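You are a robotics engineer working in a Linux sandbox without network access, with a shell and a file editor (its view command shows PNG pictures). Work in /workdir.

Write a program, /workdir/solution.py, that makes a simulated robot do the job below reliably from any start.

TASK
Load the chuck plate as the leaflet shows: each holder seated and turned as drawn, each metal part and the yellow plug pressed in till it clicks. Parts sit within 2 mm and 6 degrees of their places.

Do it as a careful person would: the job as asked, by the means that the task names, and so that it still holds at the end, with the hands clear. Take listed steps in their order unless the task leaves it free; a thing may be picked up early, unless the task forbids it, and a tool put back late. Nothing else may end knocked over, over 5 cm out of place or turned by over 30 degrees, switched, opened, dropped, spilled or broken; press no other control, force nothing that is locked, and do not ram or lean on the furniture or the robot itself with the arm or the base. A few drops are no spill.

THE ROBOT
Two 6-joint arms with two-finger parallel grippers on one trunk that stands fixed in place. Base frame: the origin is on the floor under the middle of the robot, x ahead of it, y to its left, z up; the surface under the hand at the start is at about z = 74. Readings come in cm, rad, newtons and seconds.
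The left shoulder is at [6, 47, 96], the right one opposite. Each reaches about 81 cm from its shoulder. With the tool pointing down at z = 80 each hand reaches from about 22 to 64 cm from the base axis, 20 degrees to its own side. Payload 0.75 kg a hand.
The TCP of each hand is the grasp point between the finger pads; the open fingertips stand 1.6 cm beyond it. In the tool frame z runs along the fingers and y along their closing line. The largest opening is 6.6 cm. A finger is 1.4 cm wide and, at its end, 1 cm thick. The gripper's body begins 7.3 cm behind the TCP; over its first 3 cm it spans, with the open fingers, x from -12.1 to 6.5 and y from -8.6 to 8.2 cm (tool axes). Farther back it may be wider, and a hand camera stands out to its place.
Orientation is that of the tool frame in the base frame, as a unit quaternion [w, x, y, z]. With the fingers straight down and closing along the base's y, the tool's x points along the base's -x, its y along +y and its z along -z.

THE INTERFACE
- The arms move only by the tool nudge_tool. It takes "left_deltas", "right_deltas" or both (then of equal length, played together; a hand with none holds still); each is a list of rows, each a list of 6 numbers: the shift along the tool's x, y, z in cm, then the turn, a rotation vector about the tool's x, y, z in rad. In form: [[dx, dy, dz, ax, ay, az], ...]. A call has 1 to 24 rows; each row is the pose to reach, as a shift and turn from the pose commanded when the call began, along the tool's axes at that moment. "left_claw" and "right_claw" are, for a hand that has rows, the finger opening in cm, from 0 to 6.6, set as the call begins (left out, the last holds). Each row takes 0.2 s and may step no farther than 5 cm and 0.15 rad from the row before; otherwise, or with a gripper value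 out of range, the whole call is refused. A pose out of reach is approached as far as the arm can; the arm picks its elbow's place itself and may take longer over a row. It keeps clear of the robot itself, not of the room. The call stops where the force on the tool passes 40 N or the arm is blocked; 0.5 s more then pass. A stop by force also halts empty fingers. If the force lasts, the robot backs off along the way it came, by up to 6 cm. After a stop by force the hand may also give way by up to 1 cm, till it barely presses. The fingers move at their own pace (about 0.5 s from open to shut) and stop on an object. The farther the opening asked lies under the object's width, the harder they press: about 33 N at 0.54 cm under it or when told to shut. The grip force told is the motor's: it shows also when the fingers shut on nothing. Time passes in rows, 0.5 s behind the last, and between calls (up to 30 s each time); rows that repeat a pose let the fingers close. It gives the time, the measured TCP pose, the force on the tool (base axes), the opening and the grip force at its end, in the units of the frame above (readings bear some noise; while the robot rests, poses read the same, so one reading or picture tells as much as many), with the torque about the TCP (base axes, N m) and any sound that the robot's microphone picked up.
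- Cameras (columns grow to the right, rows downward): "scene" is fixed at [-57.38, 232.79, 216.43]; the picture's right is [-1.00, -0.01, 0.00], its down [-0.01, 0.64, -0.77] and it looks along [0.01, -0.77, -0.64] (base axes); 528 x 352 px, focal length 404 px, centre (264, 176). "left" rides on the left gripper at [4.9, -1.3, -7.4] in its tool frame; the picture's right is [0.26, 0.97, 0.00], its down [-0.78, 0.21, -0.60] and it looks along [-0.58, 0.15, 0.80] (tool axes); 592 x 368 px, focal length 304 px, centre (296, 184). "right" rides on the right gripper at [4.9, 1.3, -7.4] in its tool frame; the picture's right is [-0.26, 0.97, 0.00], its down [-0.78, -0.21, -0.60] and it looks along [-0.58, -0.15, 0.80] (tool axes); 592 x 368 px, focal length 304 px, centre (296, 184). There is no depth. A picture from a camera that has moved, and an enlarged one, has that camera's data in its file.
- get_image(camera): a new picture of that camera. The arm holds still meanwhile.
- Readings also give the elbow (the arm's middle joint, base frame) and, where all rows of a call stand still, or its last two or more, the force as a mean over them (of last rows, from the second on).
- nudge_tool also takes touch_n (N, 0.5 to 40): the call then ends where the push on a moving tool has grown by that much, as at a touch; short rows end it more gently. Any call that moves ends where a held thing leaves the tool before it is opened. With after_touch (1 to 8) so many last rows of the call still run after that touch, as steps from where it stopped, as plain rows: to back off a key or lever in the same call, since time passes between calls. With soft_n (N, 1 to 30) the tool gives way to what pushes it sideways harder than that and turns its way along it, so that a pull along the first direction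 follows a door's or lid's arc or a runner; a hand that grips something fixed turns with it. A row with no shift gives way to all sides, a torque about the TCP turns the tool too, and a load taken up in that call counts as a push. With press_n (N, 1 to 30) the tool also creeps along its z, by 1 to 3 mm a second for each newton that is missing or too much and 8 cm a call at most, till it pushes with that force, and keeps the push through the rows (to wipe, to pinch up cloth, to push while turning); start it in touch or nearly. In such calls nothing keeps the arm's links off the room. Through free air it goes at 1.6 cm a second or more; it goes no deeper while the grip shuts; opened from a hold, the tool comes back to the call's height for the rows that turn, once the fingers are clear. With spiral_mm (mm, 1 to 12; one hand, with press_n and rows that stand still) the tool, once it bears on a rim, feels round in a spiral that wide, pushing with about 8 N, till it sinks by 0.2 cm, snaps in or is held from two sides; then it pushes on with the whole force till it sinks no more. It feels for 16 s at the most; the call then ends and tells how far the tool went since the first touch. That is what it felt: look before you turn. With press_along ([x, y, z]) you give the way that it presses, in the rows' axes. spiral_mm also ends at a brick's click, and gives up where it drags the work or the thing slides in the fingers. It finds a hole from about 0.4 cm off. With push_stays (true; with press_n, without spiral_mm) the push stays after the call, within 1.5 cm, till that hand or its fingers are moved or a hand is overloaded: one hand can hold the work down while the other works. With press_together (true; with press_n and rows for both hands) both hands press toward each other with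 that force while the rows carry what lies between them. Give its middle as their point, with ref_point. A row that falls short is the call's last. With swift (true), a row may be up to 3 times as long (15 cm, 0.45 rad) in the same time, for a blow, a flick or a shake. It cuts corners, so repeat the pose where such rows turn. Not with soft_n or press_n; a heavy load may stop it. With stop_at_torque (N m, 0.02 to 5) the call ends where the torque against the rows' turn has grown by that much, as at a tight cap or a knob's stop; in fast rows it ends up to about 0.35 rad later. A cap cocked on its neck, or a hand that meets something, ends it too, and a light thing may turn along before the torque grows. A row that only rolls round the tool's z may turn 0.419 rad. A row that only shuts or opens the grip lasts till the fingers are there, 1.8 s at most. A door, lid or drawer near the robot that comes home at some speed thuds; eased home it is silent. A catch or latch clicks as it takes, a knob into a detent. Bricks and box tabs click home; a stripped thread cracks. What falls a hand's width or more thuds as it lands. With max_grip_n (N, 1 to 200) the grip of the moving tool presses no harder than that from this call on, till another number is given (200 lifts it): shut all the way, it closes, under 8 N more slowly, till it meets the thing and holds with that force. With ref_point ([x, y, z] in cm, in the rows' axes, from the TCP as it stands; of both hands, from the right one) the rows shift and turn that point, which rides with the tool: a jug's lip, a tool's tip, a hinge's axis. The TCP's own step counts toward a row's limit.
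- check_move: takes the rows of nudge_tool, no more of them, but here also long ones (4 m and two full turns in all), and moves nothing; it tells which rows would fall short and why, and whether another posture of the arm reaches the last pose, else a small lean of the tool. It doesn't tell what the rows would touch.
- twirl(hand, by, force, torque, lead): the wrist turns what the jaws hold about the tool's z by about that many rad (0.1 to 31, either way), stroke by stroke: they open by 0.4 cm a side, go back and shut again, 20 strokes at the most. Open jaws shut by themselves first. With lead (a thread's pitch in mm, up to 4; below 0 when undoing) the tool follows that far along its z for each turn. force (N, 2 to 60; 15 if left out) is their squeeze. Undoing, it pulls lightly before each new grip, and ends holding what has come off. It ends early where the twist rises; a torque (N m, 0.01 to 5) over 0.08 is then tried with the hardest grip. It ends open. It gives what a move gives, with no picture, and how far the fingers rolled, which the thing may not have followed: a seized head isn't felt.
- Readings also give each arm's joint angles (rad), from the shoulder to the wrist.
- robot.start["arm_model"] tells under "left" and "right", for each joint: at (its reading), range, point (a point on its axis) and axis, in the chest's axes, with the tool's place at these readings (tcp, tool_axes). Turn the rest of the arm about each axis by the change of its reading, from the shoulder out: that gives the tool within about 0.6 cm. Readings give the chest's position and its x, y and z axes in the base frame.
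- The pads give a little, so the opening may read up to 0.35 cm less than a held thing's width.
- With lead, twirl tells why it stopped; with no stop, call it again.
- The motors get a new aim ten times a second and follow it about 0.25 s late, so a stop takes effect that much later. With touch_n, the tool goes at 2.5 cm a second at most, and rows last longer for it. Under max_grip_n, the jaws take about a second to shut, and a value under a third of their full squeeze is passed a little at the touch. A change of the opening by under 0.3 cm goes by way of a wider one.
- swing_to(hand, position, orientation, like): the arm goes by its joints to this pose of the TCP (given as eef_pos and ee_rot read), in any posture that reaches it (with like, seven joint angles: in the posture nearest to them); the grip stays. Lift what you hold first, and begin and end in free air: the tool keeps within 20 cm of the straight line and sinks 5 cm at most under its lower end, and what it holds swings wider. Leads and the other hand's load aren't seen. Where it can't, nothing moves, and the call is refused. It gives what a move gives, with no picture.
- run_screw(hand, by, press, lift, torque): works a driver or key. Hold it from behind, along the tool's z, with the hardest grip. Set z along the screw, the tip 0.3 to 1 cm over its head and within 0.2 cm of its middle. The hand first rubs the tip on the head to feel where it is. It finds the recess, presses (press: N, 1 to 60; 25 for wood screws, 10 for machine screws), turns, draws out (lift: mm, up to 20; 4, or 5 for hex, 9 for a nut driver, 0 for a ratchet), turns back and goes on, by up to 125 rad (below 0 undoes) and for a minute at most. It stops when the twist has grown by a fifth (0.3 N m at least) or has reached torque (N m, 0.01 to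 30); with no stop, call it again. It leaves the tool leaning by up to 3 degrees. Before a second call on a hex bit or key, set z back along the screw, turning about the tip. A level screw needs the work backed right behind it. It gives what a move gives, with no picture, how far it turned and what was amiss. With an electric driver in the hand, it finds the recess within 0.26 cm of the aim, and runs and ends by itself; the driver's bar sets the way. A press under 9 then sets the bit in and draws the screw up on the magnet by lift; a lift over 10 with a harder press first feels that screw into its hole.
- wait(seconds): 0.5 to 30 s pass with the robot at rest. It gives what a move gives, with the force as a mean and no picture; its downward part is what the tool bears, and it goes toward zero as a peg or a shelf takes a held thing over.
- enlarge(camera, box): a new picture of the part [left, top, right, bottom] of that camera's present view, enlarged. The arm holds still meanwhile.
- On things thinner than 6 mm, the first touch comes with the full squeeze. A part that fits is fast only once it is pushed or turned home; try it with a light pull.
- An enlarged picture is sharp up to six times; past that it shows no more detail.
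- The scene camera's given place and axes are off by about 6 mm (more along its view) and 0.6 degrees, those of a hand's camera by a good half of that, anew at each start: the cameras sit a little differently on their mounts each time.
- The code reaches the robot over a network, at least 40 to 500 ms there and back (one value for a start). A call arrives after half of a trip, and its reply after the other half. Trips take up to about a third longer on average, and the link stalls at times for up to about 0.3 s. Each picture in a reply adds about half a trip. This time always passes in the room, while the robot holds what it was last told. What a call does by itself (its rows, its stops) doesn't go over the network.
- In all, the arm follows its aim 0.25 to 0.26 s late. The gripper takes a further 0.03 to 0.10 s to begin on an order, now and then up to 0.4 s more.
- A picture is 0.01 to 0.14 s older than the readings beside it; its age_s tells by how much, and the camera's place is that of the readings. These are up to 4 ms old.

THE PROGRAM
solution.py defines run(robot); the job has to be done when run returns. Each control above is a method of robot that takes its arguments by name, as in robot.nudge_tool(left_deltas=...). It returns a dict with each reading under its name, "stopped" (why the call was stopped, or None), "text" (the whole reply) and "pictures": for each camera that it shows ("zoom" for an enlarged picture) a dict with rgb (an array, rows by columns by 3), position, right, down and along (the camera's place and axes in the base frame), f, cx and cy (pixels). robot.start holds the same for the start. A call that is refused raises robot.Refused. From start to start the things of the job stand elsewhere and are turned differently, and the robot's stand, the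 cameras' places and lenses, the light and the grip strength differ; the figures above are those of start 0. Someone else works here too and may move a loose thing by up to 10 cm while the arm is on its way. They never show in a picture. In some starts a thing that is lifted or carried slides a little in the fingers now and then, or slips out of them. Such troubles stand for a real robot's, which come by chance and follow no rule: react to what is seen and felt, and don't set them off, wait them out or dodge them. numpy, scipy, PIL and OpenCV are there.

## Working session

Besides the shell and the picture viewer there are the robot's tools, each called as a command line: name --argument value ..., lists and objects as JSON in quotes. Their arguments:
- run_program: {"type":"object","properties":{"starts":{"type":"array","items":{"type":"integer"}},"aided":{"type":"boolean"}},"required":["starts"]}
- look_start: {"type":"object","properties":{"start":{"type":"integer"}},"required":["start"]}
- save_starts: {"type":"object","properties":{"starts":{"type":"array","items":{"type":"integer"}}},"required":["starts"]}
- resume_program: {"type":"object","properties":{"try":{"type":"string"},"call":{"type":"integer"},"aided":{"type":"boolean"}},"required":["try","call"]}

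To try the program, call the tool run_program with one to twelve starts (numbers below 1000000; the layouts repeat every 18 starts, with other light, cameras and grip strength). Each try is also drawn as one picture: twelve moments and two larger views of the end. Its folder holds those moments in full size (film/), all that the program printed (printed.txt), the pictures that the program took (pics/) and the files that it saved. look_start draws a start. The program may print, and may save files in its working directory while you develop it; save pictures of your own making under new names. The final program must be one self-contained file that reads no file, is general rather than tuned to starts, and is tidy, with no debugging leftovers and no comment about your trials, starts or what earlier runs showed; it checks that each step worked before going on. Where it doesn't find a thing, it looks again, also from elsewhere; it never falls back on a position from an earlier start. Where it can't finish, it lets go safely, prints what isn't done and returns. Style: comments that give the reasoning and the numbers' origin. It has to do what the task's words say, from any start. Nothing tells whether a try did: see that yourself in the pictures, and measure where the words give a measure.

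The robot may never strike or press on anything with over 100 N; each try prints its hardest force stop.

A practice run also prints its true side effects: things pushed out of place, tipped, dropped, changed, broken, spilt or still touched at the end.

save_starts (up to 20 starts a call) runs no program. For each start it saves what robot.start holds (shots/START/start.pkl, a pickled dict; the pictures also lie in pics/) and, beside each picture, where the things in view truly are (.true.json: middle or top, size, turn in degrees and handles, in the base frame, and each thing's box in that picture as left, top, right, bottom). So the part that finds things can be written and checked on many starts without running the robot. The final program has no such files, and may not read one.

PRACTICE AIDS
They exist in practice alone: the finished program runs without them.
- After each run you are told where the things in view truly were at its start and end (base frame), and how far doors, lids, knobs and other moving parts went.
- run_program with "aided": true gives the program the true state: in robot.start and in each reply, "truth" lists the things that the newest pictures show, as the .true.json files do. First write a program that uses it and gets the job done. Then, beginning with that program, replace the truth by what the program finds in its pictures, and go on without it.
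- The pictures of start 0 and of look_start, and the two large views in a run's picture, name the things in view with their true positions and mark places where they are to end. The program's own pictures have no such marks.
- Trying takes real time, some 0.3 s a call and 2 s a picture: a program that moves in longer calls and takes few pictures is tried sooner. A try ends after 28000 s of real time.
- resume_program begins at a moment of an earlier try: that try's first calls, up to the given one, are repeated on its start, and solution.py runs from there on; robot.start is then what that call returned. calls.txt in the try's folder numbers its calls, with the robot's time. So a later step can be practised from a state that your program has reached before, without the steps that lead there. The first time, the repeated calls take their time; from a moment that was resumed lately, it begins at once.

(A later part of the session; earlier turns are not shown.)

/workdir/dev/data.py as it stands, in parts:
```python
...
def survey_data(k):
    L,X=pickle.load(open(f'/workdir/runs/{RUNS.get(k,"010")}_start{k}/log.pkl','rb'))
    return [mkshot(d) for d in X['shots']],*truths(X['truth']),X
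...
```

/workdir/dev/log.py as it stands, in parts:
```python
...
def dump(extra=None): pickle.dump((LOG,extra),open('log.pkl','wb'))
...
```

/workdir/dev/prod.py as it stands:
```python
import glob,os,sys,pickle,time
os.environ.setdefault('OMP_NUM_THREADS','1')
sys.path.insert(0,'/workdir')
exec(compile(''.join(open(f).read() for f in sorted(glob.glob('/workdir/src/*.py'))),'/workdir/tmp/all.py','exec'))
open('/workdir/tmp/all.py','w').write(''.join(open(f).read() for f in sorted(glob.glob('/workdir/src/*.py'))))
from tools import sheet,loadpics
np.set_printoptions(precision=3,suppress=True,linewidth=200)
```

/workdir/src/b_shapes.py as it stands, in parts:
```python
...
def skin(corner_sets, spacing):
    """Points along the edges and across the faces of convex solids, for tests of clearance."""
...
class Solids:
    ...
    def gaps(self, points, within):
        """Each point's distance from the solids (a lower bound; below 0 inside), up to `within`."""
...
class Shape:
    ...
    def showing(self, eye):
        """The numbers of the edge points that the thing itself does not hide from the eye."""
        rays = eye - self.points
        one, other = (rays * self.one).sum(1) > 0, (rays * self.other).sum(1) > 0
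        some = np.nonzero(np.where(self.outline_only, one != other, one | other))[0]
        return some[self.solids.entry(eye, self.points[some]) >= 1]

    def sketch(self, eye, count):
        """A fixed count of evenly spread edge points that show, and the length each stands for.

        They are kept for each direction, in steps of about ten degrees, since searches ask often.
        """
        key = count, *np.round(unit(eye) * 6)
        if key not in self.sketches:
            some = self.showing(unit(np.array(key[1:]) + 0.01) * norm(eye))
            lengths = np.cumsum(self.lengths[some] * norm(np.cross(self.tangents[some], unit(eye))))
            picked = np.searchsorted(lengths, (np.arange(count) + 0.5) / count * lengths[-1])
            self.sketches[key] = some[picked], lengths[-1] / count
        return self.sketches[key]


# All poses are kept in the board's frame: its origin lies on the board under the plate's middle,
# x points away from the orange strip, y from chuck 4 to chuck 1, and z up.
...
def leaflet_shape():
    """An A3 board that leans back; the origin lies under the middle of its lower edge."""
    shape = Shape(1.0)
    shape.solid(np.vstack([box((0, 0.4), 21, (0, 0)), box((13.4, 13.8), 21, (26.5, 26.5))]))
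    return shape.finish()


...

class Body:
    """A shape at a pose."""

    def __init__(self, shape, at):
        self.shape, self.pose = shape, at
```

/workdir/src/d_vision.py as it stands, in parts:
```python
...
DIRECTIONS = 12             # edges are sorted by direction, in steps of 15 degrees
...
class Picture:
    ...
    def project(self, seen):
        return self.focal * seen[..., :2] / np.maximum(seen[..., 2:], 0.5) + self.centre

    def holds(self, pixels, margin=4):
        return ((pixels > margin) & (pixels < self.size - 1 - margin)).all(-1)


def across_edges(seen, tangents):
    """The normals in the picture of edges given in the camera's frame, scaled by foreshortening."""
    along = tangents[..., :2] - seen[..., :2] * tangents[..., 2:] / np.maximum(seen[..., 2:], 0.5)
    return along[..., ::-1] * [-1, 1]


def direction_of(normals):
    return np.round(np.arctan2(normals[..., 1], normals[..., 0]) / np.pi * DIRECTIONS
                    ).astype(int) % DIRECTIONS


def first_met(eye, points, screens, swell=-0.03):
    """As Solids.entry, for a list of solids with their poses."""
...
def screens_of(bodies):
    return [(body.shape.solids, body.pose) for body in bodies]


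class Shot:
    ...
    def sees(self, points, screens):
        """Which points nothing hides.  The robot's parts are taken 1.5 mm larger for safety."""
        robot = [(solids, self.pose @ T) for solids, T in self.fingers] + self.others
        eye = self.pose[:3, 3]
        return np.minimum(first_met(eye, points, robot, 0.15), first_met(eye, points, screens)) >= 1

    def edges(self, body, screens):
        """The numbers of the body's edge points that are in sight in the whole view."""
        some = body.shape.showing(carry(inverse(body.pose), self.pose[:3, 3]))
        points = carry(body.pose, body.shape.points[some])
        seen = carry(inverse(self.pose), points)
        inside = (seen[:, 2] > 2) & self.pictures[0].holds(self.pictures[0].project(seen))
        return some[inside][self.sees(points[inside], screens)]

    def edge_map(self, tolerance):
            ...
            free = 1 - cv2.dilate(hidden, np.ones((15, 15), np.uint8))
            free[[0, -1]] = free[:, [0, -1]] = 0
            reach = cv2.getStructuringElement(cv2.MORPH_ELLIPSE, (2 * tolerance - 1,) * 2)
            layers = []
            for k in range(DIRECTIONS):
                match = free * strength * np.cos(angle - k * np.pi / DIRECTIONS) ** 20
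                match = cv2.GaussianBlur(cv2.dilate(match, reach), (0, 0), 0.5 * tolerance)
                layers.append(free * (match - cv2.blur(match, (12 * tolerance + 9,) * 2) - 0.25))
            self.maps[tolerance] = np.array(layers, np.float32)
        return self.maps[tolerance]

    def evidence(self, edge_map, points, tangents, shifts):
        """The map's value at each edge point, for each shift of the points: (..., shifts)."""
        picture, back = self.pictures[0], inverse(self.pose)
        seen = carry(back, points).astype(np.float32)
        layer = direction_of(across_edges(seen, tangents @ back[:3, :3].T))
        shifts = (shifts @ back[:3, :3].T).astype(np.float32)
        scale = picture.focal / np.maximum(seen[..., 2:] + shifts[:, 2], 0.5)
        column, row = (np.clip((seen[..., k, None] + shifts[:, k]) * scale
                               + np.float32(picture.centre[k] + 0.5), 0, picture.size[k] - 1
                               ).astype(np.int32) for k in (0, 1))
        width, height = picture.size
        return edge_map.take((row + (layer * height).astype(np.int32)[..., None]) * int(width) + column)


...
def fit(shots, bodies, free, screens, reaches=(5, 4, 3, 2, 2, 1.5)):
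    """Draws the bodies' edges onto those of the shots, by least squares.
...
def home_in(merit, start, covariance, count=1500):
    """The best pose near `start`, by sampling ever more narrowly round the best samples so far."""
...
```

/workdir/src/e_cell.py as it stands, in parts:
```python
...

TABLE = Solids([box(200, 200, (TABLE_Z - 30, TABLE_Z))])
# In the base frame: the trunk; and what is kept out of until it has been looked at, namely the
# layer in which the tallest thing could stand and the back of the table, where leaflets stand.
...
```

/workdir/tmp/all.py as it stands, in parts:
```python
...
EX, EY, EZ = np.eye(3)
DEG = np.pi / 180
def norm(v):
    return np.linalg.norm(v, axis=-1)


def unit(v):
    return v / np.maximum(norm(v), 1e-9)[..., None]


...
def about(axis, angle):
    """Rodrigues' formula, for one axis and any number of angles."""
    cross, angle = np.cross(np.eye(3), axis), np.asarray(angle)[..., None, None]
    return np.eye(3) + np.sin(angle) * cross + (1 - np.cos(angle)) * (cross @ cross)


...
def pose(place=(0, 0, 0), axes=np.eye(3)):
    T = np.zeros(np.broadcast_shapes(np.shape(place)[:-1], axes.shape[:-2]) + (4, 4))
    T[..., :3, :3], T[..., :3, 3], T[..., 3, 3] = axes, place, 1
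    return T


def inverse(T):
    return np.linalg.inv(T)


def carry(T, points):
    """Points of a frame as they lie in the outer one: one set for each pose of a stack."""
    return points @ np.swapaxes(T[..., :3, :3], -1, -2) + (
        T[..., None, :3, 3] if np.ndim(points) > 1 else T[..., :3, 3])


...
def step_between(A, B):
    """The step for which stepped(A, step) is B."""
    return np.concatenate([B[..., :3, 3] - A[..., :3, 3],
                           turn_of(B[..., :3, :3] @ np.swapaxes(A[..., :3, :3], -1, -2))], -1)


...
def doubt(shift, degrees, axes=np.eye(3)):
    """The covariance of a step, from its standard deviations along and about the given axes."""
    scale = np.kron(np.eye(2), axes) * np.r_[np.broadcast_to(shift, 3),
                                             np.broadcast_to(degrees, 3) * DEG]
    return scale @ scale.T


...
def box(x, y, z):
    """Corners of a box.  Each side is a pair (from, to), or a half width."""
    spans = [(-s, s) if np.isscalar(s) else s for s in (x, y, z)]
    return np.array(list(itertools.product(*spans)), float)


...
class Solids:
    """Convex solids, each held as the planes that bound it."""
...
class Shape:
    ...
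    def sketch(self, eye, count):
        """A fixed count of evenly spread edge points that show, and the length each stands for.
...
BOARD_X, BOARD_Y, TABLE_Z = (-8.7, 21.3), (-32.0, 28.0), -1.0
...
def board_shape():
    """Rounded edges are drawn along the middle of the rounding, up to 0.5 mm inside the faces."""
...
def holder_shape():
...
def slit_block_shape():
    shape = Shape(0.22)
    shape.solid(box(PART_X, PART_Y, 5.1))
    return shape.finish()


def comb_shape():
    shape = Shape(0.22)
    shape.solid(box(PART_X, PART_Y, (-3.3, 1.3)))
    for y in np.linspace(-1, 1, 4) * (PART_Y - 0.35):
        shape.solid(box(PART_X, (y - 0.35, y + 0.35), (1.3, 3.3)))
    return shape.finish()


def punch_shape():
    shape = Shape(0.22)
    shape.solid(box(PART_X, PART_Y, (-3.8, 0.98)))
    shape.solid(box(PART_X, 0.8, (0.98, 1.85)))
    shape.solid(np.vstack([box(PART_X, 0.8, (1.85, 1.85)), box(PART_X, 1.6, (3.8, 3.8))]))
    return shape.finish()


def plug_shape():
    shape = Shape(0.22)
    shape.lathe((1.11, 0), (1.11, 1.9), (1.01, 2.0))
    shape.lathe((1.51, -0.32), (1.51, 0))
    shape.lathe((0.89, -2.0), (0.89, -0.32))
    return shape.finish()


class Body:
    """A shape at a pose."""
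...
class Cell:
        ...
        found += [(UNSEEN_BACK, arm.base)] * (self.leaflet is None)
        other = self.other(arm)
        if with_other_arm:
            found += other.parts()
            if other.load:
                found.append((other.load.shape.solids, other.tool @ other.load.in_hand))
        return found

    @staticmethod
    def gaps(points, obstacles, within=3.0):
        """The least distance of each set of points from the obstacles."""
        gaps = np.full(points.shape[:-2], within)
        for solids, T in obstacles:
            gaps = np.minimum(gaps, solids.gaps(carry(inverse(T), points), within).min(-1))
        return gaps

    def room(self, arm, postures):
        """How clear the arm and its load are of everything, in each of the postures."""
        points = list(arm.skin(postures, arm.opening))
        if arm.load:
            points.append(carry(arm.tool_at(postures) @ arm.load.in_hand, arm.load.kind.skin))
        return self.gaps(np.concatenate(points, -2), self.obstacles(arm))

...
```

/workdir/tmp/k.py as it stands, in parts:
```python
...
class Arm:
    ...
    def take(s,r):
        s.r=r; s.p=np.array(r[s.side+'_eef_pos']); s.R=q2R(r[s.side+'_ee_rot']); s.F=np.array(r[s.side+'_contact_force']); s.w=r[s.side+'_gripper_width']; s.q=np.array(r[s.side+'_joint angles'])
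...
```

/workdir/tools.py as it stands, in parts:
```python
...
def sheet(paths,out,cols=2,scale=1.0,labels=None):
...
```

View /workdir/tmp/a.png

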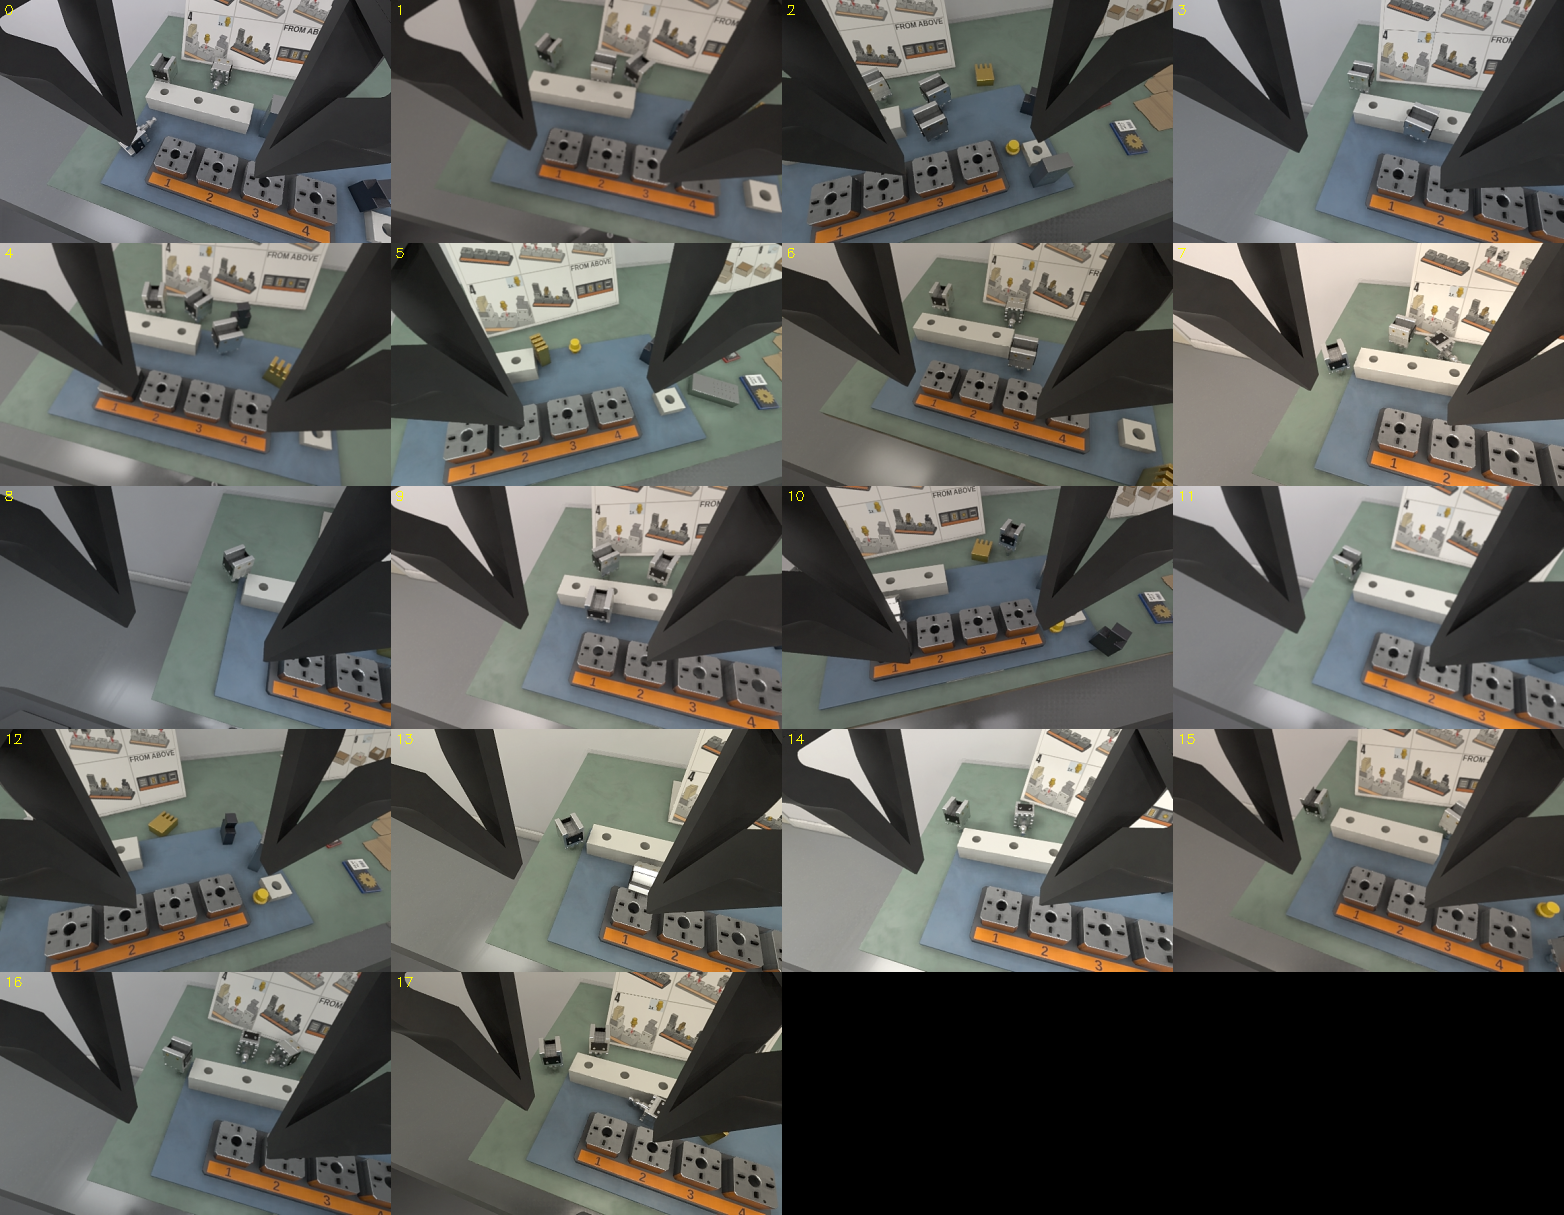

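```bash
cd /workdir && python - <<'E'
s=open('src/d_vision.py').read()
s=s.replace("""            self.maps[tolerance] = np.array(layers, np.float32)
""","""            self.maps[tolerance] = np.array(layers, np.float16)
""")
s=s.replace("""        return edge_map.take((row + (layer * height).astype(np.int32)[..., None]) * int(width) + column)
""","""        row += (layer * height).astype(np.int32)[..., None]
        return edge_map.take(row * int(width) + column).astype(np.float32)
""")
s=s.replace('''    def edges(self, body, screens):''','''    def covers(self, points, screens, margin=4):
        """Which points lie in the whole view, with nothing in front of them."""
        seen, whole = carry(inverse(self.pose), points), self.pictures[0]
        covered = (seen[:, 2] > 2) & whole.holds(whole.project(seen), margin)
        covered[covered] = self.sees(points[covered], screens)
        return covered

    def edges(self, body, screens):''')
s=s.replace('''        points = carry(body.pose, body.shape.points[some])
        seen = carry(inverse(self.pose), points)
        inside = (seen[:, 2] > 2) & self.pictures[0].holds(self.pictures[0].project(seen))
        return some[inside][self.sees(points[inside], screens)]
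''','''        return some[self.covers(carry(body.pose, body.shape.points[some]), screens)]
''')
open('src/d_vision.py','w').write(s)
E
mv src/e_cell.py src/f_cell.py
cat > src/e_search.py <<'E'
# ----------------------------------------------------------------------------------------------
# Searching for things in shots whose cameras are tied to the board.
# ----------------------------------------------------------------------------------------------

TABLE = Solids([box(200, 200, (TABLE_Z - 30, TABLE_Z))])
HALF_TURN = pose(axes=about(EZ, np.pi))     # every loose thing looks and fits the same after this


def grid(*spans):
    return np.array(list(itertools.product(*spans)), float)


def yaws(span=360, step=15):
    return about(EZ, np.arange(0, span, step) * DEG)


# The ways to rest on a flat face: upright, upside down, and on either side.
RESTING = np.vstack([yaws(180), yaws(180) @ about(EX, np.pi),
                     yaws() @ about(EY, np.pi / 2), yaws() @ about(EX, np.pi / 2)])
# All other ways, as when a thing leans on another.
LEANING = np.vstack([yaws(360, 20) @ about(EY, tilt * DEG) @ spin for tilt in (20, 40, 60, 80, 105)
                     for spin in yaws(180, 22.5)])


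def difference(A, B):
    """The distance and the angle between two poses of a loose thing."""
    steps = step_between(A, np.array([B, B @ HALF_TURN]))
    return norm(steps[0, :3]), norm(steps[:, 3:]).min()


class Search:
    """Looks among those edges in the shots that the known bodies do not account for."""

    def __init__(self, shots, known):
        self.shots, self.known, self.screens, self.maps = shots, known, screens_of(known), {}
        self.sight = {shot: [shot.edges(body, self.screens) for body in known] for shot in shots}

    def edge_map(self, shot, tolerance):
        if (shot, tolerance) not in self.maps:
            layers, whole = shot.edge_map(tolerance), shot.pictures[0]
            taken = np.zeros(layers.shape, np.uint8)
            for body, some in zip(self.known, self.sight[shot]):
                T, shape = inverse(shot.pose) @ body.pose, body.shape
                seen, tangents = carry(T, shape.points[some]), shape.tangents[some] @ T[:3, :3].T
                layer = direction_of(across_edges(seen, tangents))
                for share, beside in itertools.product((-1 / 3, 0, 1 / 3), (-1, 0, 1)):
                    pixels = whole.project(seen + share * shape.lengths[some, None] * tangents)
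                    column, row = np.clip(pixels.round().astype(int), 0, whole.size - 1).T
                    taken[(layer + beside) % DIRECTIONS, row, column] = 1
            reach = cv2.getStructuringElement(cv2.MORPH_ELLIPSE, (2 * tolerance + 3,) * 2)
            taken = np.array([cv2.dilate(layer, reach) for layer in taken], bool)
            self.maps[shot, tolerance] = layers * ~(taken & (layers > 0))
        return self.maps[shot, tolerance]

    def ground(self, places):
        """The points on the table, or on what is known to stand on it, below the places."""
        places = places * [1, 1, 0] + TABLE_Z * EZ
        above = places.mean(0) + 2000 * EZ
        return places + np.outer(1 - first_met(above, places, self.screens, 0), 2000 * EZ)

    def sweep(self, shape, turns, places, count, tile=8.0):
        """The likeliest poses of a shape that rests, in one of the turns, on one of the places."""
        rises = -(shape.corners @ turns[:, 2].T).min(0)
        merits = np.zeros((len(turns), len(places)), np.float32)
        tiles = np.floor(places[:, :2] / tile) @ [1000, 1]
        for shot in self.shots:
            covered = shot.covers(places + 3 * EZ, self.screens, -20)
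            for number in np.unique(tiles[covered]):
                some = covered & (tiles == number)
                middle = places[some].mean(0)
                eyes = (shot.pose[:3, 3] - middle - 3 * EZ) @ turns
                picked, lengths = map(np.array, zip(*(shape.sketch(eye, 40) for eye in eyes)))
                points = carry(pose(middle + np.outer(rises, EZ), turns), shape.points[picked])
                merits[:, some] += lengths[:, None] * shot.evidence(
                    self.edge_map(shot, 5), points, shape.tangents[picked] @ turns.swapaxes(1, 2),
                    places[some] - middle).sum(1)
        guesses = []
        for k, m in zip(*np.unravel_index(np.argsort(-merits, None)[:3000], merits.shape)):
            guess = pose(places[m] + rises[k] * EZ, turns[k])
            rivals = [other for other in guesses if norm((other - guess)[:3, 3]) < 2.5]
            if len(rivals) < 4 and all(difference(guess, other)[1] > 35 * DEG for other in rivals):
                guesses.append(guess)
            if len(guesses) == count:
                break
        return guesses

    def merit(self, shape, near):
        """A function that rates poses close to `near`."""
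        views = []
        for shot in self.shots:
            some, length = shape.sketch(carry(inverse(near), shot.pose[:3, 3]), 60)
            some = some[shot.covers(carry(near, shape.points[some]), self.screens)]
            if len(some) > 6:
                views.append((shot, shape.points[some], shape.tangents[some], length))
        return lambda poses, tolerance: sum((length * shot.evidence(
            self.edge_map(shot, tolerance), carry(poses, points),
            tangents @ poses[:, :3, :3].swapaxes(1, 2), np.zeros((1, 3))).sum((1, 2))
            for shot, points, tangents, length in views), np.zeros(len(poses)))

    def refine(self, shape, guess, spread):
        """A body at the best pose near the guess, with its merit."""
        body = Body(shape, home_in(self.merit(shape, guess), guess, spread, 360))
        fit(self.shots, [body], {body: doubt(0.3, 4)}, self.screens, (3, 2, 2, 1.5))
        body.merit = self.merit(shape, body.pose)(body.pose[None], 2)[0]
        return body

    def colour(self, body):
        """The median colour of the body's faces over all shots."""
        colours = [np.zeros((1, 3))]
        inner = carry(body.pose, 0.75 * body.shape.points[::4])
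        for shot in self.shots:
            whole = shot.pictures[0]
            pixels = whole.project(carry(inverse(shot.pose), inner[shot.covers(inner, self.screens)]))
            colours.append(whole.rgb[tuple(pixels.round().astype(int).T[::-1])])
        return np.median(np.vstack(colours), axis=0)
E
python - <<'E'
s=open('/workdir/src/f_cell.py').read()
s=s.replace("TABLE = Solids([box(200, 200, (TABLE_Z - 30, TABLE_Z))])\n","")
open('/workdir/src/f_cell.py','w').write(s)
E
cat > dev/d1.py <<'E'
exec(open('dev/prod.py').read()); exec(open('dev/data.py').read())
SH={'holder':holder_shape(),'slit block':slit_block_shape(),'comb':comb_shape(),'punch':punch_shape(),'plug':plug_shape()}
board=Body(board_shape(),pose())
for k in map(int,sys.argv[1:]):
    shots,T,P,X=survey_data(k); t=time.time()
    S=Search(shots,[board]); places=S.ground(grid(np.arange(-12,37.),np.arange(-50,42.),[0]))
    for name,sh in SH.items():
        G=S.sweep(sh,RESTING,places,16 if name=='holder' else 8); t1=time.time()
        B=sorted([S.refine(sh,g,doubt(.5,7)) for g in G],key=lambda b:-b.merit)
        print(k,name,'t %.1f %.1f'%(t1-t,time.time()-t1)); t=time.time()
        for b in B[:7 if name=='holder' else 4]:
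            n,c,y,tl=min(T,key=lambda r:norm(r[1]-b.pose[:3,3]))
            print('   m %.0f f %.0f r %.2f'%(b.merit,b.found,b.found/b.seen),S.colour(b).astype(int),'d %.2f'%norm(c-b.pose[:3,3]),n,'dyaw %.0f'%((np.arctan2(b.pose[1,0],b.pose[0,0])/DEG-y+90)%180-90),'tilt %.0f/%d'%(np.arccos(b.pose[2,2])/DEG,tl))
E
python dev/d1.py 10 0
```

```text
10 holder t 12.4 15.8
   m 76 f 700 r 0.74 [57 63 65] d 0.12 holder dyaw 0 tilt 1/0
   m 64 f 343 r 0.80 [84 87 82] d 0.05 holder dyaw -0 tilt 1/0
   m -14 f 190 r 0.45 [85 88 83] d 0.15 holder dyaw -89 tilt 2/0
   m -29 f 165 r 0.42 [89 90 86] d 2.84 holder dyaw -11 tilt 10/0
   m -34 f 185 r 0.46 [84 87 83] d 0.66 holder dyaw 25 tilt 4/0
   m -39 f 115 r 0.36 [107 104  98] d 8.31 holder dyaw -32 tilt 84/0
   m -41 f 131 r 0.38 [91 91 87] d 3.88 holder dyaw -85 tilt 15/0
10 slit block t 5.0 5.4
   m 71 f 258 r 0.85 [52 59 59] d 0.06 slit block dyaw 0 tilt 0/0
   m 71 f 259 r 0.85 [51 59 59] d 0.06 slit block dyaw 0 tilt 180/0
   m 27 f 241 r 0.63 [103  97  55] d 1.92 comb dyaw 32 tilt 90/90
   m 22 f 230 r 0.61 [98 95 55] d 1.99 comb dyaw -62 tilt 92/90
10 comb t 5.6 3.1
   m 62 f 329 r 0.76 [134 105  53] d 0.13 comb dyaw -16 tilt 89/90
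   m -10 f 119 r 0.51 [92 82 76] d 25.66 slit block dyaw 20 tilt 82/0
   m -17 f 111 r 0.49 [93 93 87] d 3.20 holder dyaw -85 tilt 4/0
   m -20 f 123 r 0.50 [84 67 63] d 26.40 slit block dyaw 52 tilt 88/0
10 punch t 5.5 3.6
   m 54 f 244 r 0.75 [31 31 32] d 0.05 punch dyaw -0 tilt 1/0
   m 35 f 250 r 0.65 [131 104  53] d 0.71 comb dyaw -47 tilt 93/90
   m 3 f 245 r 0.58 [104  94  52] d 1.48 comb dyaw 26 tilt 92/90
   m -10 f 66 r 0.43 [88 90 86] d 2.58 holder dyaw -6 tilt 176/0
10 plug t 4.4 2.3
   m 42 f 142 r 0.79 [130 108  30] d 0.16 plug dyaw -59 tilt 1/0
   m 40 f 145 r 0.80 [129 104  30] d 0.14 plug dyaw -23 tilt 1/0
   m 39 f 141 r 0.78 [130 105  31] d 0.16 plug dyaw 28 tilt 1/0
   m 38 f 140 r 0.78 [135 110  31] d 0.17 plug dyaw 76 tilt 1/0
0 holder t 8.1 14.4
   m 66 f 495 r 0.88 [77 86 82] d 0.07 holder dyaw 0 tilt 0/0
   m 48 f 544 r 0.80 [ 99 103 105] d 0.05 holder dyaw 65 tilt 90/90
   m 35 f 717 r 0.83 [ 99 103 102] d 0.10 holder dyaw -7 tilt 90/90
   m -32 f 435 r 0.66 [105 107 109] d 0.16 holder dyaw 78 tilt 91/90
   m -34 f 588 r 0.68 [100 104 102] d 0.10 holder dyaw -90 tilt 90/90
   m -38 f 268 r 0.54 [ 97 101 102] d 3.55 holder dyaw -11 tilt 89/90
   m -43 f 316 r 0.57 [94 99 98] d 3.48 holder dyaw -63 tilt 86/90
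0 slit block t 4.2 2.7
   m 89 f 342 r 0.91 [52 61 68] d 0.05 slit block dyaw 0 tilt 0/0
   m 87 f 343 r 0.91 [51 61 68] d 0.05 slit block dyaw 0 tilt 180/0
   m 6 f 171 r 0.59 [73 72 38] d 1.92 comb dyaw 0 tilt 180/0
   m 4 f 157 r 0.54 [73 72 39] d 1.82 comb dyaw 0 tilt 0/0
0 comb t 4.1 3.0
   m 65 f 369 r 0.94 [64 58 27] d 0.17 comb dyaw 0 tilt 0/0
   m 29 f 240 r 0.61 [64 58 27] d 0.26 comb dyaw 10 tilt 4/0
   m 16 f 219 r 0.69 [62 58 27] d 0.16 comb dyaw 0 tilt 180/0
   m -7 f 170 r 0.72 [117 114 117] d 28.12 punch dyaw -52 tilt 85/0
0 punch t 4.5 2.7
   m 77 f 313 r 0.91 [21 26 32] d 0.05 punch dyaw 0 tilt 0/0
   m 7 f 186 r 0.58 [63 58 27] d 0.32 comb dyaw -0 tilt 1/0
   m -3 f 122 r 0.70 [95 98 94] d 28.12 punch dyaw -41 tilt 88/0
   m -11 f 141 r 0.62 [90 71 71] d 27.39 punch dyaw -28 tilt 88/0
0 plug t 4.0 2.6
   m 83 f 228 r 0.82 [132 108  32] d 0.10 plug dyaw 62 tilt 1/0
   m 82 f 228 r 0.82 [132 107  33] d 0.10 plug dyaw 16 tilt 1/0
   m 81 f 229 r 0.83 [131 107  33] d 0.10 plug dyaw -61 tilt 1/0
   m 48 f 132 r 0.59 [129 105  35] d 0.15 plug dyaw 77 tilt 176/0
```

```bash
cd /workdir && python - <<'E'
s=open('src/b_shapes.py').read()
a=s.index("    def sketch(self, eye, count):"); b=s.index("# All poses are kept in the board's frame")
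s=s[:a]+'''    def sketch(self, eyes, count):
        """For each eye, a count of evenly spread edge points that show, and the length each
        stands for.  Searches ask often, so they are kept, in steps of about ten degrees.
        """
        keys = [(count, *way) for way in np.round(unit(eyes) * 6).tolist()]
        for key in set(keys) - self.sketches.keys():
            way = unit(np.array(key[1:]) + 0.01)
            some = self.showing(way * norm(eyes[0]))
            lengths = np.cumsum(self.lengths[some] * norm(np.cross(self.tangents[some], way)))
            picked = np.searchsorted(lengths, (np.arange(count) + 0.5) / count * lengths[-1])
            self.sketches[key] = some[picked], lengths[-1] / count
        return map(np.array, zip(*map(self.sketches.get, keys)))


'''+s[b:]
a=s.index("class Body:")
s=s[:a]+'''def yellow(colour):
    red, green, blue = colour
    return 0.95 * green < red < 1.6 * green and blue < 0.68 * green


def grey(colour):
    return np.ptp(colour) < 10 + 0.3 * max(colour)


def black(colour):
    return grey(colour) and max(colour) < 70


class Kind:
    """A kind of loose thing."""

    def __init__(self, name, count, shape, coloured):
        self.name, self.count, self.shape, self.coloured = name, count, shape, coloured
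        self.skin = skin(shape.pieces, 1.0)


HOLDER = Kind('holder', 3, holder_shape(), grey)
SLIT_BLOCK = Kind('slit block', 1, slit_block_shape(), grey)
COMB = Kind('brass comb', 1, comb_shape(), yellow)
PUNCH = Kind('dovetail punch', 1, punch_shape(), black)
PLUG = Kind('plug', 1, plug_shape(), yellow)
KINDS = PLUG, COMB, PUNCH, HOLDER, SLIT_BLOCK       # those easiest to tell come first


class Body:
    """A shape at a pose."""

    def __init__(self, shape, at, kind=None):
        self.shape, self.pose, self.kind = shape, at, kind

'''
open('src/b_shapes.py','w').write(s)

s=open('src/e_search.py').read()
s=s.replace("picked, lengths = map(np.array, zip(*(shape.sketch(eye, 40) for eye in eyes)))","picked, lengths = shape.sketch(eyes, 40)")
s=s.replace("some, length = shape.sketch(carry(inverse(near), shot.pose[:3, 3]), 60)","[some], [length] = shape.sketch(carry(inverse(near), shot.pose[None, :3, 3]), 60)")
a=s.index("        guesses = []\n"); b=s.index("    def merit(self")
s=s[:a]+'''        for _ in range(count):
            near = np.nonzero(norm((places - places[merits.max(0).argmax()])[:, :2]) < 2.5)[0]
            rivals = []
            for k in np.argsort(-merits[:, near].max(1))[:40]:
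                guess = pose(places[near[merits[k, near].argmax()]] + rises[k] * EZ, turns[k])
                if len(rivals) < 3 and all(difference(guess, T)[1] > 35 * DEG for T in rivals):
                    rivals.append(guess)
            merits[:, near] = -np.inf
            yield rivals

'''+s[b:]
s=s.replace('"""The likeliest poses of a shape that rests, in one of the turns, on one of the places."""','"""Tries the shape in each turn on each place; yields the best poses, spot by spot."""')
a=s.index("    def refine(self")
s=s[:a]+'''    def refine(self, shape, guess, spread):
        """A body at the best pose near the guess, with its merit."""
        body = Body(shape, home_in(self.merit(shape, guess), guess, spread, 360))
        fit(self.shots, [body], {body: spread / 3}, self.screens, (3, 2, 2, 1.5))
        body.merit = self.merit(shape, body.pose)(body.pose[None], 2)[0]
        return body

    def colour(self, shape, at):
        """The median colour of a shape's faces over all shots."""
        colours, inner = [np.zeros((1, 3))], carry(at, 0.75 * shape.points[::4])
        for shot in self.shots:
            whole, seen = shot.pictures[0], inner[shot.covers(inner, self.screens)]
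            column, row = whole.project(carry(inverse(shot.pose), seen)).round().astype(int).T
            colours.append(whole.rgb[row, column])
        return np.median(np.vstack(colours), axis=0)

    def gap(self, kind, at):
        return gaps(carry(at, kind.skin), self.screens + [(TABLE, pose())])

    def find(self, kind, turns, places, tries):
        """Yields the things of a kind that are found, and knows them from then on."""
        for rivals in self.sweep(kind.shape, turns, places, tries):
            bodies = [self.refine(kind.shape, guess, doubt(0.5, 8)) for guess in rivals
                      if self.gap(kind, guess) > -1.2 and kind.coloured(self.colour(kind.shape, guess))]
            if bodies and max(body.found / body.seen for body in bodies) > 0.55:
                # A holder looks much the same a quarter turn on, and a part upside down.
                twin = about(EZ, np.pi / 2) if kind is HOLDER else about(EX, np.pi)
                best = max(bodies, key=lambda body: body.merit)
                bodies.append(self.refine(kind.shape, best.pose @ pose(axes=twin), doubt(0.3, 4)))
                best = max(bodies, key=lambda body: body.merit)
                best.kind = kind
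                DEBUG(self, best)
                if (best.merit > 5 and best.found > max(0.65 * best.seen, 30)
                        and abs(self.gap(kind, best.pose)) < 0.7
                        and kind.coloured(self.colour(kind.shape, best.pose))):
                    self.know(best)
                    yield best

    def busy_spots(self, places, count):
        """The places above which most edges are left unexplained."""
        points, total, views = places + 4 * EZ, 0, 1
        for shot in self.shots:
            whole = shot.pictures[0]
            busy = cv2.blur((self.edge_map(shot, 2) > 0.1).mean(0), (25, 25))
            pixels = whole.project(carry(inverse(shot.pose), points)).round().astype(int)
            column, row = np.clip(pixels, 0, whole.size - 1).T
            covered = shot.covers(points, self.screens)
            total, views = total + covered * np.sqrt(busy[row, column]), views + covered
        merits = total / views
        for _ in range(count):
            spot = places[merits.argmax()]
            merits[norm((places - spot)[:, :2]) < 5] = -1
            yield spot

    def things(self, wanted, places):
        """Finds as many as it can of the wanted things, a list of kinds: first at rest, then leaning."""
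        wanted, found = list(wanted), []

        def gather(turns, places, tries):
            for kind in KINDS:
                for body in itertools.islice(self.find(kind, turns, places, tries), wanted.count(kind)):
                    wanted.remove(kind)
                    found.append(body)

        gather(RESTING, self.ground(places), 10)
        steps = np.arange(-3, 3.1)
        for spot in self.busy_spots(places, 6) if wanted else ():
            gather(np.vstack([RESTING, LEANING]),
                   grid(spot[0] + steps, spot[1] + steps, [TABLE_Z, 0, 1.5, 3, 4.9]), 1)
        return found

    def leaflet(self, shape):
        """The leaflet's stand behind the board, or None."""
        places = grid(np.arange(22, 50.0), np.arange(-30, 31.0), [TABLE_Z])
        guesses = self.sweep(shape, about(EZ, np.arange(-40, 41, 2) * DEG), places, 3)
        best = max((self.refine(shape, rivals[0], doubt([0.7, 0.7, 0.05], [0.3, 0.3, 1.5]))
                    for rivals in guesses), key=lambda body: body.merit)
        DEBUG(self, best)
        return best if best.found > max(0.5 * best.seen, 50) else None

def DEBUG(*a): pass
'''
s=s.replace('''        self.shots, self.known, self.screens, self.maps = shots, known, screens_of(known), {}
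        self.sight = {shot: [shot.edges(body, self.screens) for body in known] for shot in shots}
''','''        self.shots, self.known, self.screens, self.maps = shots, known, screens_of(known), {}

    def know(self, body):
        self.known = self.known + [body]
        self.screens = screens_of(self.known)
        self.maps = {key: self.without([body], *key, layers) for key, layers in self.maps.items()}
''')
a=s.index("    def edge_map(self, shot"); b=s.index("    def ground(")
s=s[:a]+'''    def edge_map(self, shot, tolerance):
        if (shot, tolerance) not in self.maps:
            self.maps[shot, tolerance] = self.without(self.known, shot, tolerance,
                                                      shot.edge_map(tolerance))
        return self.maps[shot, tolerance]

    def without(self, bodies, shot, tolerance, layers):
        """An edge map in which the bodies' own edges count for nothing."""
        whole, layers = shot.pictures[0], layers.copy()
        taken = np.zeros(layers.shape, np.uint8)
        for body in bodies:
            T, some = inverse(shot.pose) @ body.pose, shot.edges(body, self.screens)
            seen, tangents = carry(T, body.shape.points[some]), body.shape.tangents[some] @ T[:3, :3].T
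            layer = direction_of(across_edges(seen, tangents))
            for share, beside in itertools.product((-1 / 3, 0, 1 / 3), (-1, 0, 1)):
                pixels = whole.project(seen + share * body.shape.lengths[some, None] * tangents)
                column, row = np.clip(pixels.round().astype(int), 0, whole.size - 1).T
                taken[(layer + beside) % DIRECTIONS, row, column] = 1
        reach = cv2.getStructuringElement(cv2.MORPH_ELLIPSE, (2 * tolerance + 3,) * 2)
        taken = np.array([cv2.dilate(layer, reach) for layer in taken], bool)
        layers[taken] = np.minimum(layers[taken], 0)
        return layers

'''+s[b:]
s=s.replace('''class Search:''','''def gaps(points, obstacles, within=3.0):
    """The least distance of each set of points from the obstacles, which are solids with poses."""
    least = np.full(points.shape[:-2], within)
    for solids, T in obstacles:
        least = np.minimum(least, solids.gaps(carry(inverse(T), points), within).min(-1))
    return least


class Search:''')
open('src/e_search.py','w').write(s)
s=open('src/f_cell.py').read()
a=s.index("    @staticmethod\n    def gaps"); b=s.index("    def room(")
s=s[:a]+s[b:]
s=s.replace("self.gaps(","gaps(")
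open('src/f_cell.py','w').write(s)
E
cat > dev/d2.py <<'E'
exec(open('dev/prod.py').read()); exec(open('dev/data.py').read())
board=Body(board_shape(),pose()); LF=leaflet_shape()
def DEBUG(S,b):
    n,c,y,tl=min(T,key=lambda r:norm(r[1]-b.pose[:3,3]))
    if b.kind is None:
        n,c,y,tl=[r for r in T if r[0]=='leaflet'][0]; print('  leaflet m %.0f f %.0f r %.2f'%(b.merit,b.found,b.found/b.seen),carry(inverse(b.pose),c).round(1),'dyaw %.0f'%(np.arctan2(b.pose[1,0],b.pose[0,0])/DEG-90-y)); return
    d=norm(c-b.pose[:3,3]); ok=d<.4 and n in b.kind.name
    if not ok or b.merit<25 or b.found/b.seen<.72 or '-v' in sys.argv:
      print('  ',b.kind.name,'OK' if ok else 'FALSE','m %.0f f %.0f r %.2f'%(b.merit,b.found,b.found/b.seen),S.colour(b.shape,b.pose).astype(int),'gap %.2f d %.2f'%(S.gap(b.kind,b.pose),d),n,'dyaw %.0f'%((np.arctan2(b.pose[1,0],b.pose[0,0])/DEG-y+90)%180-90),'tilt %.0f/%d'%(np.arccos(b.pose[2,2])/DEG,tl))
for k in [int(a) for a in sys.argv[1:] if a!='-v']:
    shots,T,P,X=survey_data(k); t=time.time()
    S=Search(shots,[board]); L=S.leaflet(LF)
    if L: S.know(L)
    F=S.things([k_ for k_ in KINDS for _ in range(k_.count)],grid(np.arange(-12,37.),np.arange(-50,42.),[0]))
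    bad=[]
    for b in F:
        n,c,y,tl=min(T,key=lambda r:norm(r[1]-b.pose[:3,3])); tilt=np.arccos(b.pose[2,2])/DEG
        if b.kind is SLIT_BLOCK: tilt=min(tilt,180-tilt)
        if norm(c-b.pose[:3,3])>.4 or n not in b.kind.name or abs(tilt-tl)>5 or (tl==0 and n!='plug' and abs((np.arctan2(b.pose[1,0],b.pose[0,0])/DEG-y+90)%180-90)>4): bad.append(b.kind.name)
    print(k,'found',len(F),'bad',bad,'t %.0f'%(time.time()-t),flush=True)
    pickle.dump(([(b.kind.name,b.pose) for b in F],L and L.pose,P),open(f'tmp/found{k}.pkl','wb'))
E
(python dev/d2.py 0 1 2 3 4 5 6 7 8 > tmp/o1.txt 2>&1 &  python dev/d2.py 9 10 11 12 13 14 15 16 17 > tmp/o2.txt 2>&1; wait); cat tmp/o1.txt tmp/o2.txt
```

```text
  leaflet m 54 f 270 r 0.71 [ 9.2 -0.  13.2] dyaw 0
0 found 7 bad [] t 51
  leaflet m 52 f 240 r 0.64 [ 9.3 -0.  13.3] dyaw -0
   holder OK m 29 f 476 r 0.67 [65 69 67] gap -0.05 d 0.11 holder dyaw 0 tilt 1/0
1 found 7 bad [] t 55
  leaflet m 76 f 325 r 0.73 [ 9.2  0.1 13.2] dyaw 0
2 found 7 bad [] t 50
  leaflet m 77 f 341 r 0.76 [ 9.4 -0.  13.1] dyaw 0
3 found 7 bad [] t 48
  leaflet m 46 f 242 r 0.65 [ 9.4  0.1 13.3] dyaw 1
4 found 7 bad [] t 50
/workdir/tmp/all.py:992: RuntimeWarning: invalid value encountered in sqrt
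  total, views = total + covered * np.sqrt(busy[row, column]), views + covered
  leaflet m 87 f 296 r 0.61 [ 9.3  0.2 13.2] dyaw 1
   holder OK m 39 f 479 r 0.66 [87 98 89] gap 0.05 d 0.16 holder dyaw -1 tilt 0/0
   holder FALSE m 0 f 0 r 0.00 [0 0 0] gap 3.00 d 19.64 slit block dyaw -68 tilt 19/90
5 found 6 bad [] t 61
  leaflet m 70 f 281 r 0.71 [ 9.2  0.  13.1] dyaw -1
   plug OK m 51 f 188 r 0.69 [101  78  24] gap 0.08 d 0.13 plug dyaw 21 tilt 2/0
   dovetail punch OK m 39 f 260 r 0.70 [25 26 25] gap 0.03 d 0.08 punch dyaw 1 tilt 0/0
   holder OK m 13 f 828 r 0.80 [71 71 62] gap -0.01 d 0.12 holder dyaw 27 tilt 91/90
6 found 7 bad [] t 48
  leaflet m 72 f 319 r 0.75 [ 9.2  0.1 13.2] dyaw 0
7 found 7 bad [] t 45
  leaflet m 66 f 260 r 0.76 [ 9.1  0.1 13.1] dyaw -0
8 found 7 bad [] t 41
  leaflet m 42 f 235 r 0.70 [ 9.3  0.  13.2] dyaw -0
9 found 7 bad [] t 53
/workdir/tmp/all.py:992: RuntimeWarning: invalid value encountered in sqrt
  total, views = total + covered * np.sqrt(busy[row, column]), views + covered
  leaflet m 99 f 403 r 0.78 [ 9.1 -0.  13.3] dyaw -0
10 found 6 bad [] t 77
  leaflet m 59 f 275 r 0.79 [ 9.3 -0.1 13.3] dyaw 0
11 found 6 bad [] t 57
  leaflet m 69 f 271 r 0.68 [ 9.1  0.1 13.3] dyaw 0
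   holder OK m 56 f 382 r 0.71 [67 75 72] gap -0.02 d 0.03 holder dyaw -0 tilt 1/0
12 found 7 bad [] t 47
  leaflet m 55 f 320 r 0.69 [ 9.2 -0.  13.3] dyaw 1
   plug OK m 40 f 155 r 0.71 [143 110  32] gap 0.08 d 0.13 plug dyaw -3 tilt 2/0
   holder OK m 57 f 323 r 0.71 [68 71 62] gap 0.15 d 0.22 holder dyaw -0 tilt 1/0
13 found 6 bad [] t 58
  leaflet m 76 f 296 r 0.70 [ 9.   0.  13.2] dyaw 0
   plug OK m 41 f 173 r 0.70 [140 114  42] gap 0.07 d 0.13 plug dyaw -4 tilt 1/0
   holder OK m 17 f 660 r 0.74 [115 117 109] gap -0.04 d 0.08 holder dyaw -0 tilt 90/90
14 found 7 bad [] t 51
  leaflet m 69 f 279 r 0.68 [ 9.4  0.1 13.2] dyaw 0
   plug OK m 50 f 146 r 0.71 [128  98  20] gap 0.08 d 0.11 plug dyaw -42 tilt 2/0
15 found 7 bad [] t 43
  leaflet m 49 f 231 r 0.64 [ 9.5 -0.3 13.2] dyaw -0
   holder OK m 8 f 494 r 0.69 [72 76 71] gap -0.05 d 0.09 holder dyaw -1 tilt 90/90
   holder OK m 44 f 641 r 0.72 [75 78 74] gap 0.03 d 0.06 holder dyaw -49 tilt 90/90
16 found 7 bad [] t 46
  leaflet m 71 f 320 r 0.82 [ 9.3 -0.  13.2] dyaw -0
17 found 7 bad [] t 43
```

```bash
cd /workdir && sed -i 's/busy = cv2.blur((self.edge_map(shot, 2) > 0.1).mean(0), (25, 25))/busy = cv2.blur((self.edge_map(shot, 2) > 0.1).mean(0), (25, 25)).clip(0)/' src/e_search.py && cat > dev/d3.py <<'E'
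exec(open('dev/prod.py').read()); exec(open('dev/data.py').read())
board=Body(board_shape(),pose()); KN={k.name:k for k in KINDS}
ims=[]
for k in (5,10,13,11):
    shots,T,P,X=survey_data(k); F,Lp,_=pickle.load(open(f'tmp/found{k}.pkl','rb'))
    known=[board,Body(leaflet_shape(),Lp)]+[Body(KN[n].shape,p,KN[n]) for n,p in F]
    miss=[r for r in T if r[0]!='leaflet' and min(norm(r[1]-p[:3,3]) for n,p in F)>1][0]; print(k,miss)
    S=Search(shots,known)
    print([s[:2] for s in S.busy_spots(grid(np.arange(-12,37.),np.arange(-50,42.),[0]),6)])
    steps=np.arange(-3,3.1); spot=miss[1].round()
    for riv in S.sweep(HOLDER.shape,np.vstack([RESTING,LEANING]),grid(spot[0]+steps,spot[1]+steps,[-1,0,1.5,3,4.9]),1):
        for g in riv:
            b=S.refine(HOLDER.shape,g,doubt(.5,8)); print('  ',g[:3,3],'gap %.1f'%S.gap(HOLDER,g),S.colour(b.shape,g),'m %.0f r %.2f'%(b.merit,b.found/b.seen),b.pose[:3,3],'tilt %.0f'%(np.arccos(b.pose[2,2])/DEG),'gap %.2f'%S.gap(HOLDER,b.pose))
    for s in shots:
        if s.covers(miss[1][None],[],20)[0] and len(ims)<7*((5,10,13,11).index(k)+1):
            u,v=s.pictures[0].project(carry(inverse(s.pose),miss[1])); im=cv2.getRectSubPix(s.pictures[0].rgb[:,:,::-1].copy(),(110,110),(u,v)); ims.append(cv2.resize(im[::-1,::-1],None,fx=2,fy=2))
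    while len(ims)%7: ims.append(ims[-1]*0)
sheet(ims,'tmp/a.png',7)
E
python dev/d3.py
```

```text
5 ('holder', array([ 9.2, 10. ,  2.9]), -55.0, 61)
[array([ 36., -13.]), array([10., 11.]), array([33.,  7.]), array([34., -1.]), array([ 36., -18.]), array([7., 7.])]
   [ 9.    10.     3.086] gap 0.0 [68. 75. 75.] m 35 r 0.77 [9.203 9.993 2.985] tilt 61 gap 0.00
   [ 9.    10.     3.086] gap 0.0 [68. 74. 75.] m -66 r 0.55 [ 9.201 10.007  3.018] tilt 62 gap -0.08
   [9.    9.    3.123] gap -0.5 [59. 66. 67.] m -64 r 0.48 [8.947 9.018 2.54 ] tilt 48 gap -0.50
10 ('holder', array([ 8.8, 13.9,  4. ]), 180.0, 44)
[array([35.,  2.]), array([36., -3.]), array([35.,  7.]), array([34., 13.]), array([11., 15.]), array([33., 20.])]
   [ 9.    14.     4.126] gap 0.0 [77. 79. 81.] m 51 r 0.79 [ 8.895 13.849  3.983] tilt 44 gap 0.04
   [ 9.    13.     3.126] gap -0.5 [72. 74. 73.] m -28 r 0.60 [ 8.905 13.842  3.997] tilt 44 gap -0.09
   [ 7.    13.     3.123] gap -0.7 [66. 68. 68.] m -52 r 0.45 [ 6.496 13.575  3.432] tilt 36 gap -0.74
13 ('holder', array([ 8.9, 12. ,  3.9]), -180.0, 44)
[array([32., -5.]), array([ 32., -18.]), array([ 32., -27.]), array([32.,  1.]), array([ 7., 10.]), array([ 32., -13.])]
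   [ 9.    12.     4.123] gap 0.0 [109.  102.5  87. ] m 50 r 0.83 [ 8.894 11.963  3.984] tilt 45 gap 0.07
   [ 9.    12.     3.123] gap -0.5 [85. 83. 76.] m -42 r 0.56 [ 8.908 11.893  4.049] tilt 45 gap -0.15
   [ 7.    13.     4.126] gap -0.8 [88. 84. 74.] m -51 r 0.48 [ 6.147 12.525  3.816] tilt 39 gap -0.77
11 ('holder', array([ 9.8, -0.5,  2.8]), 170.0, 90)
[array([8., 0.]), array([11., -5.]), array([36.,  8.]), array([36., 15.]), array([36., -7.]), array([  1., -50.])]
   [13.  1.  4.] gap -1.3 [104. 104. 106.] m -122 r 0.30 [11.61   1.779  3.557] tilt 21 gap -0.92
   [13.  1.  4.] gap -1.2 [103. 103. 105.] m -146 r 0.28 [11.88   0.284  3.782] tilt 13 gap -0.95
   [13.  1.  4.] gap -1.3 [101. 103. 105.] m -122 r 0.30 [11.653  0.918  4.15 ] tilt 30 gap -1.05
```

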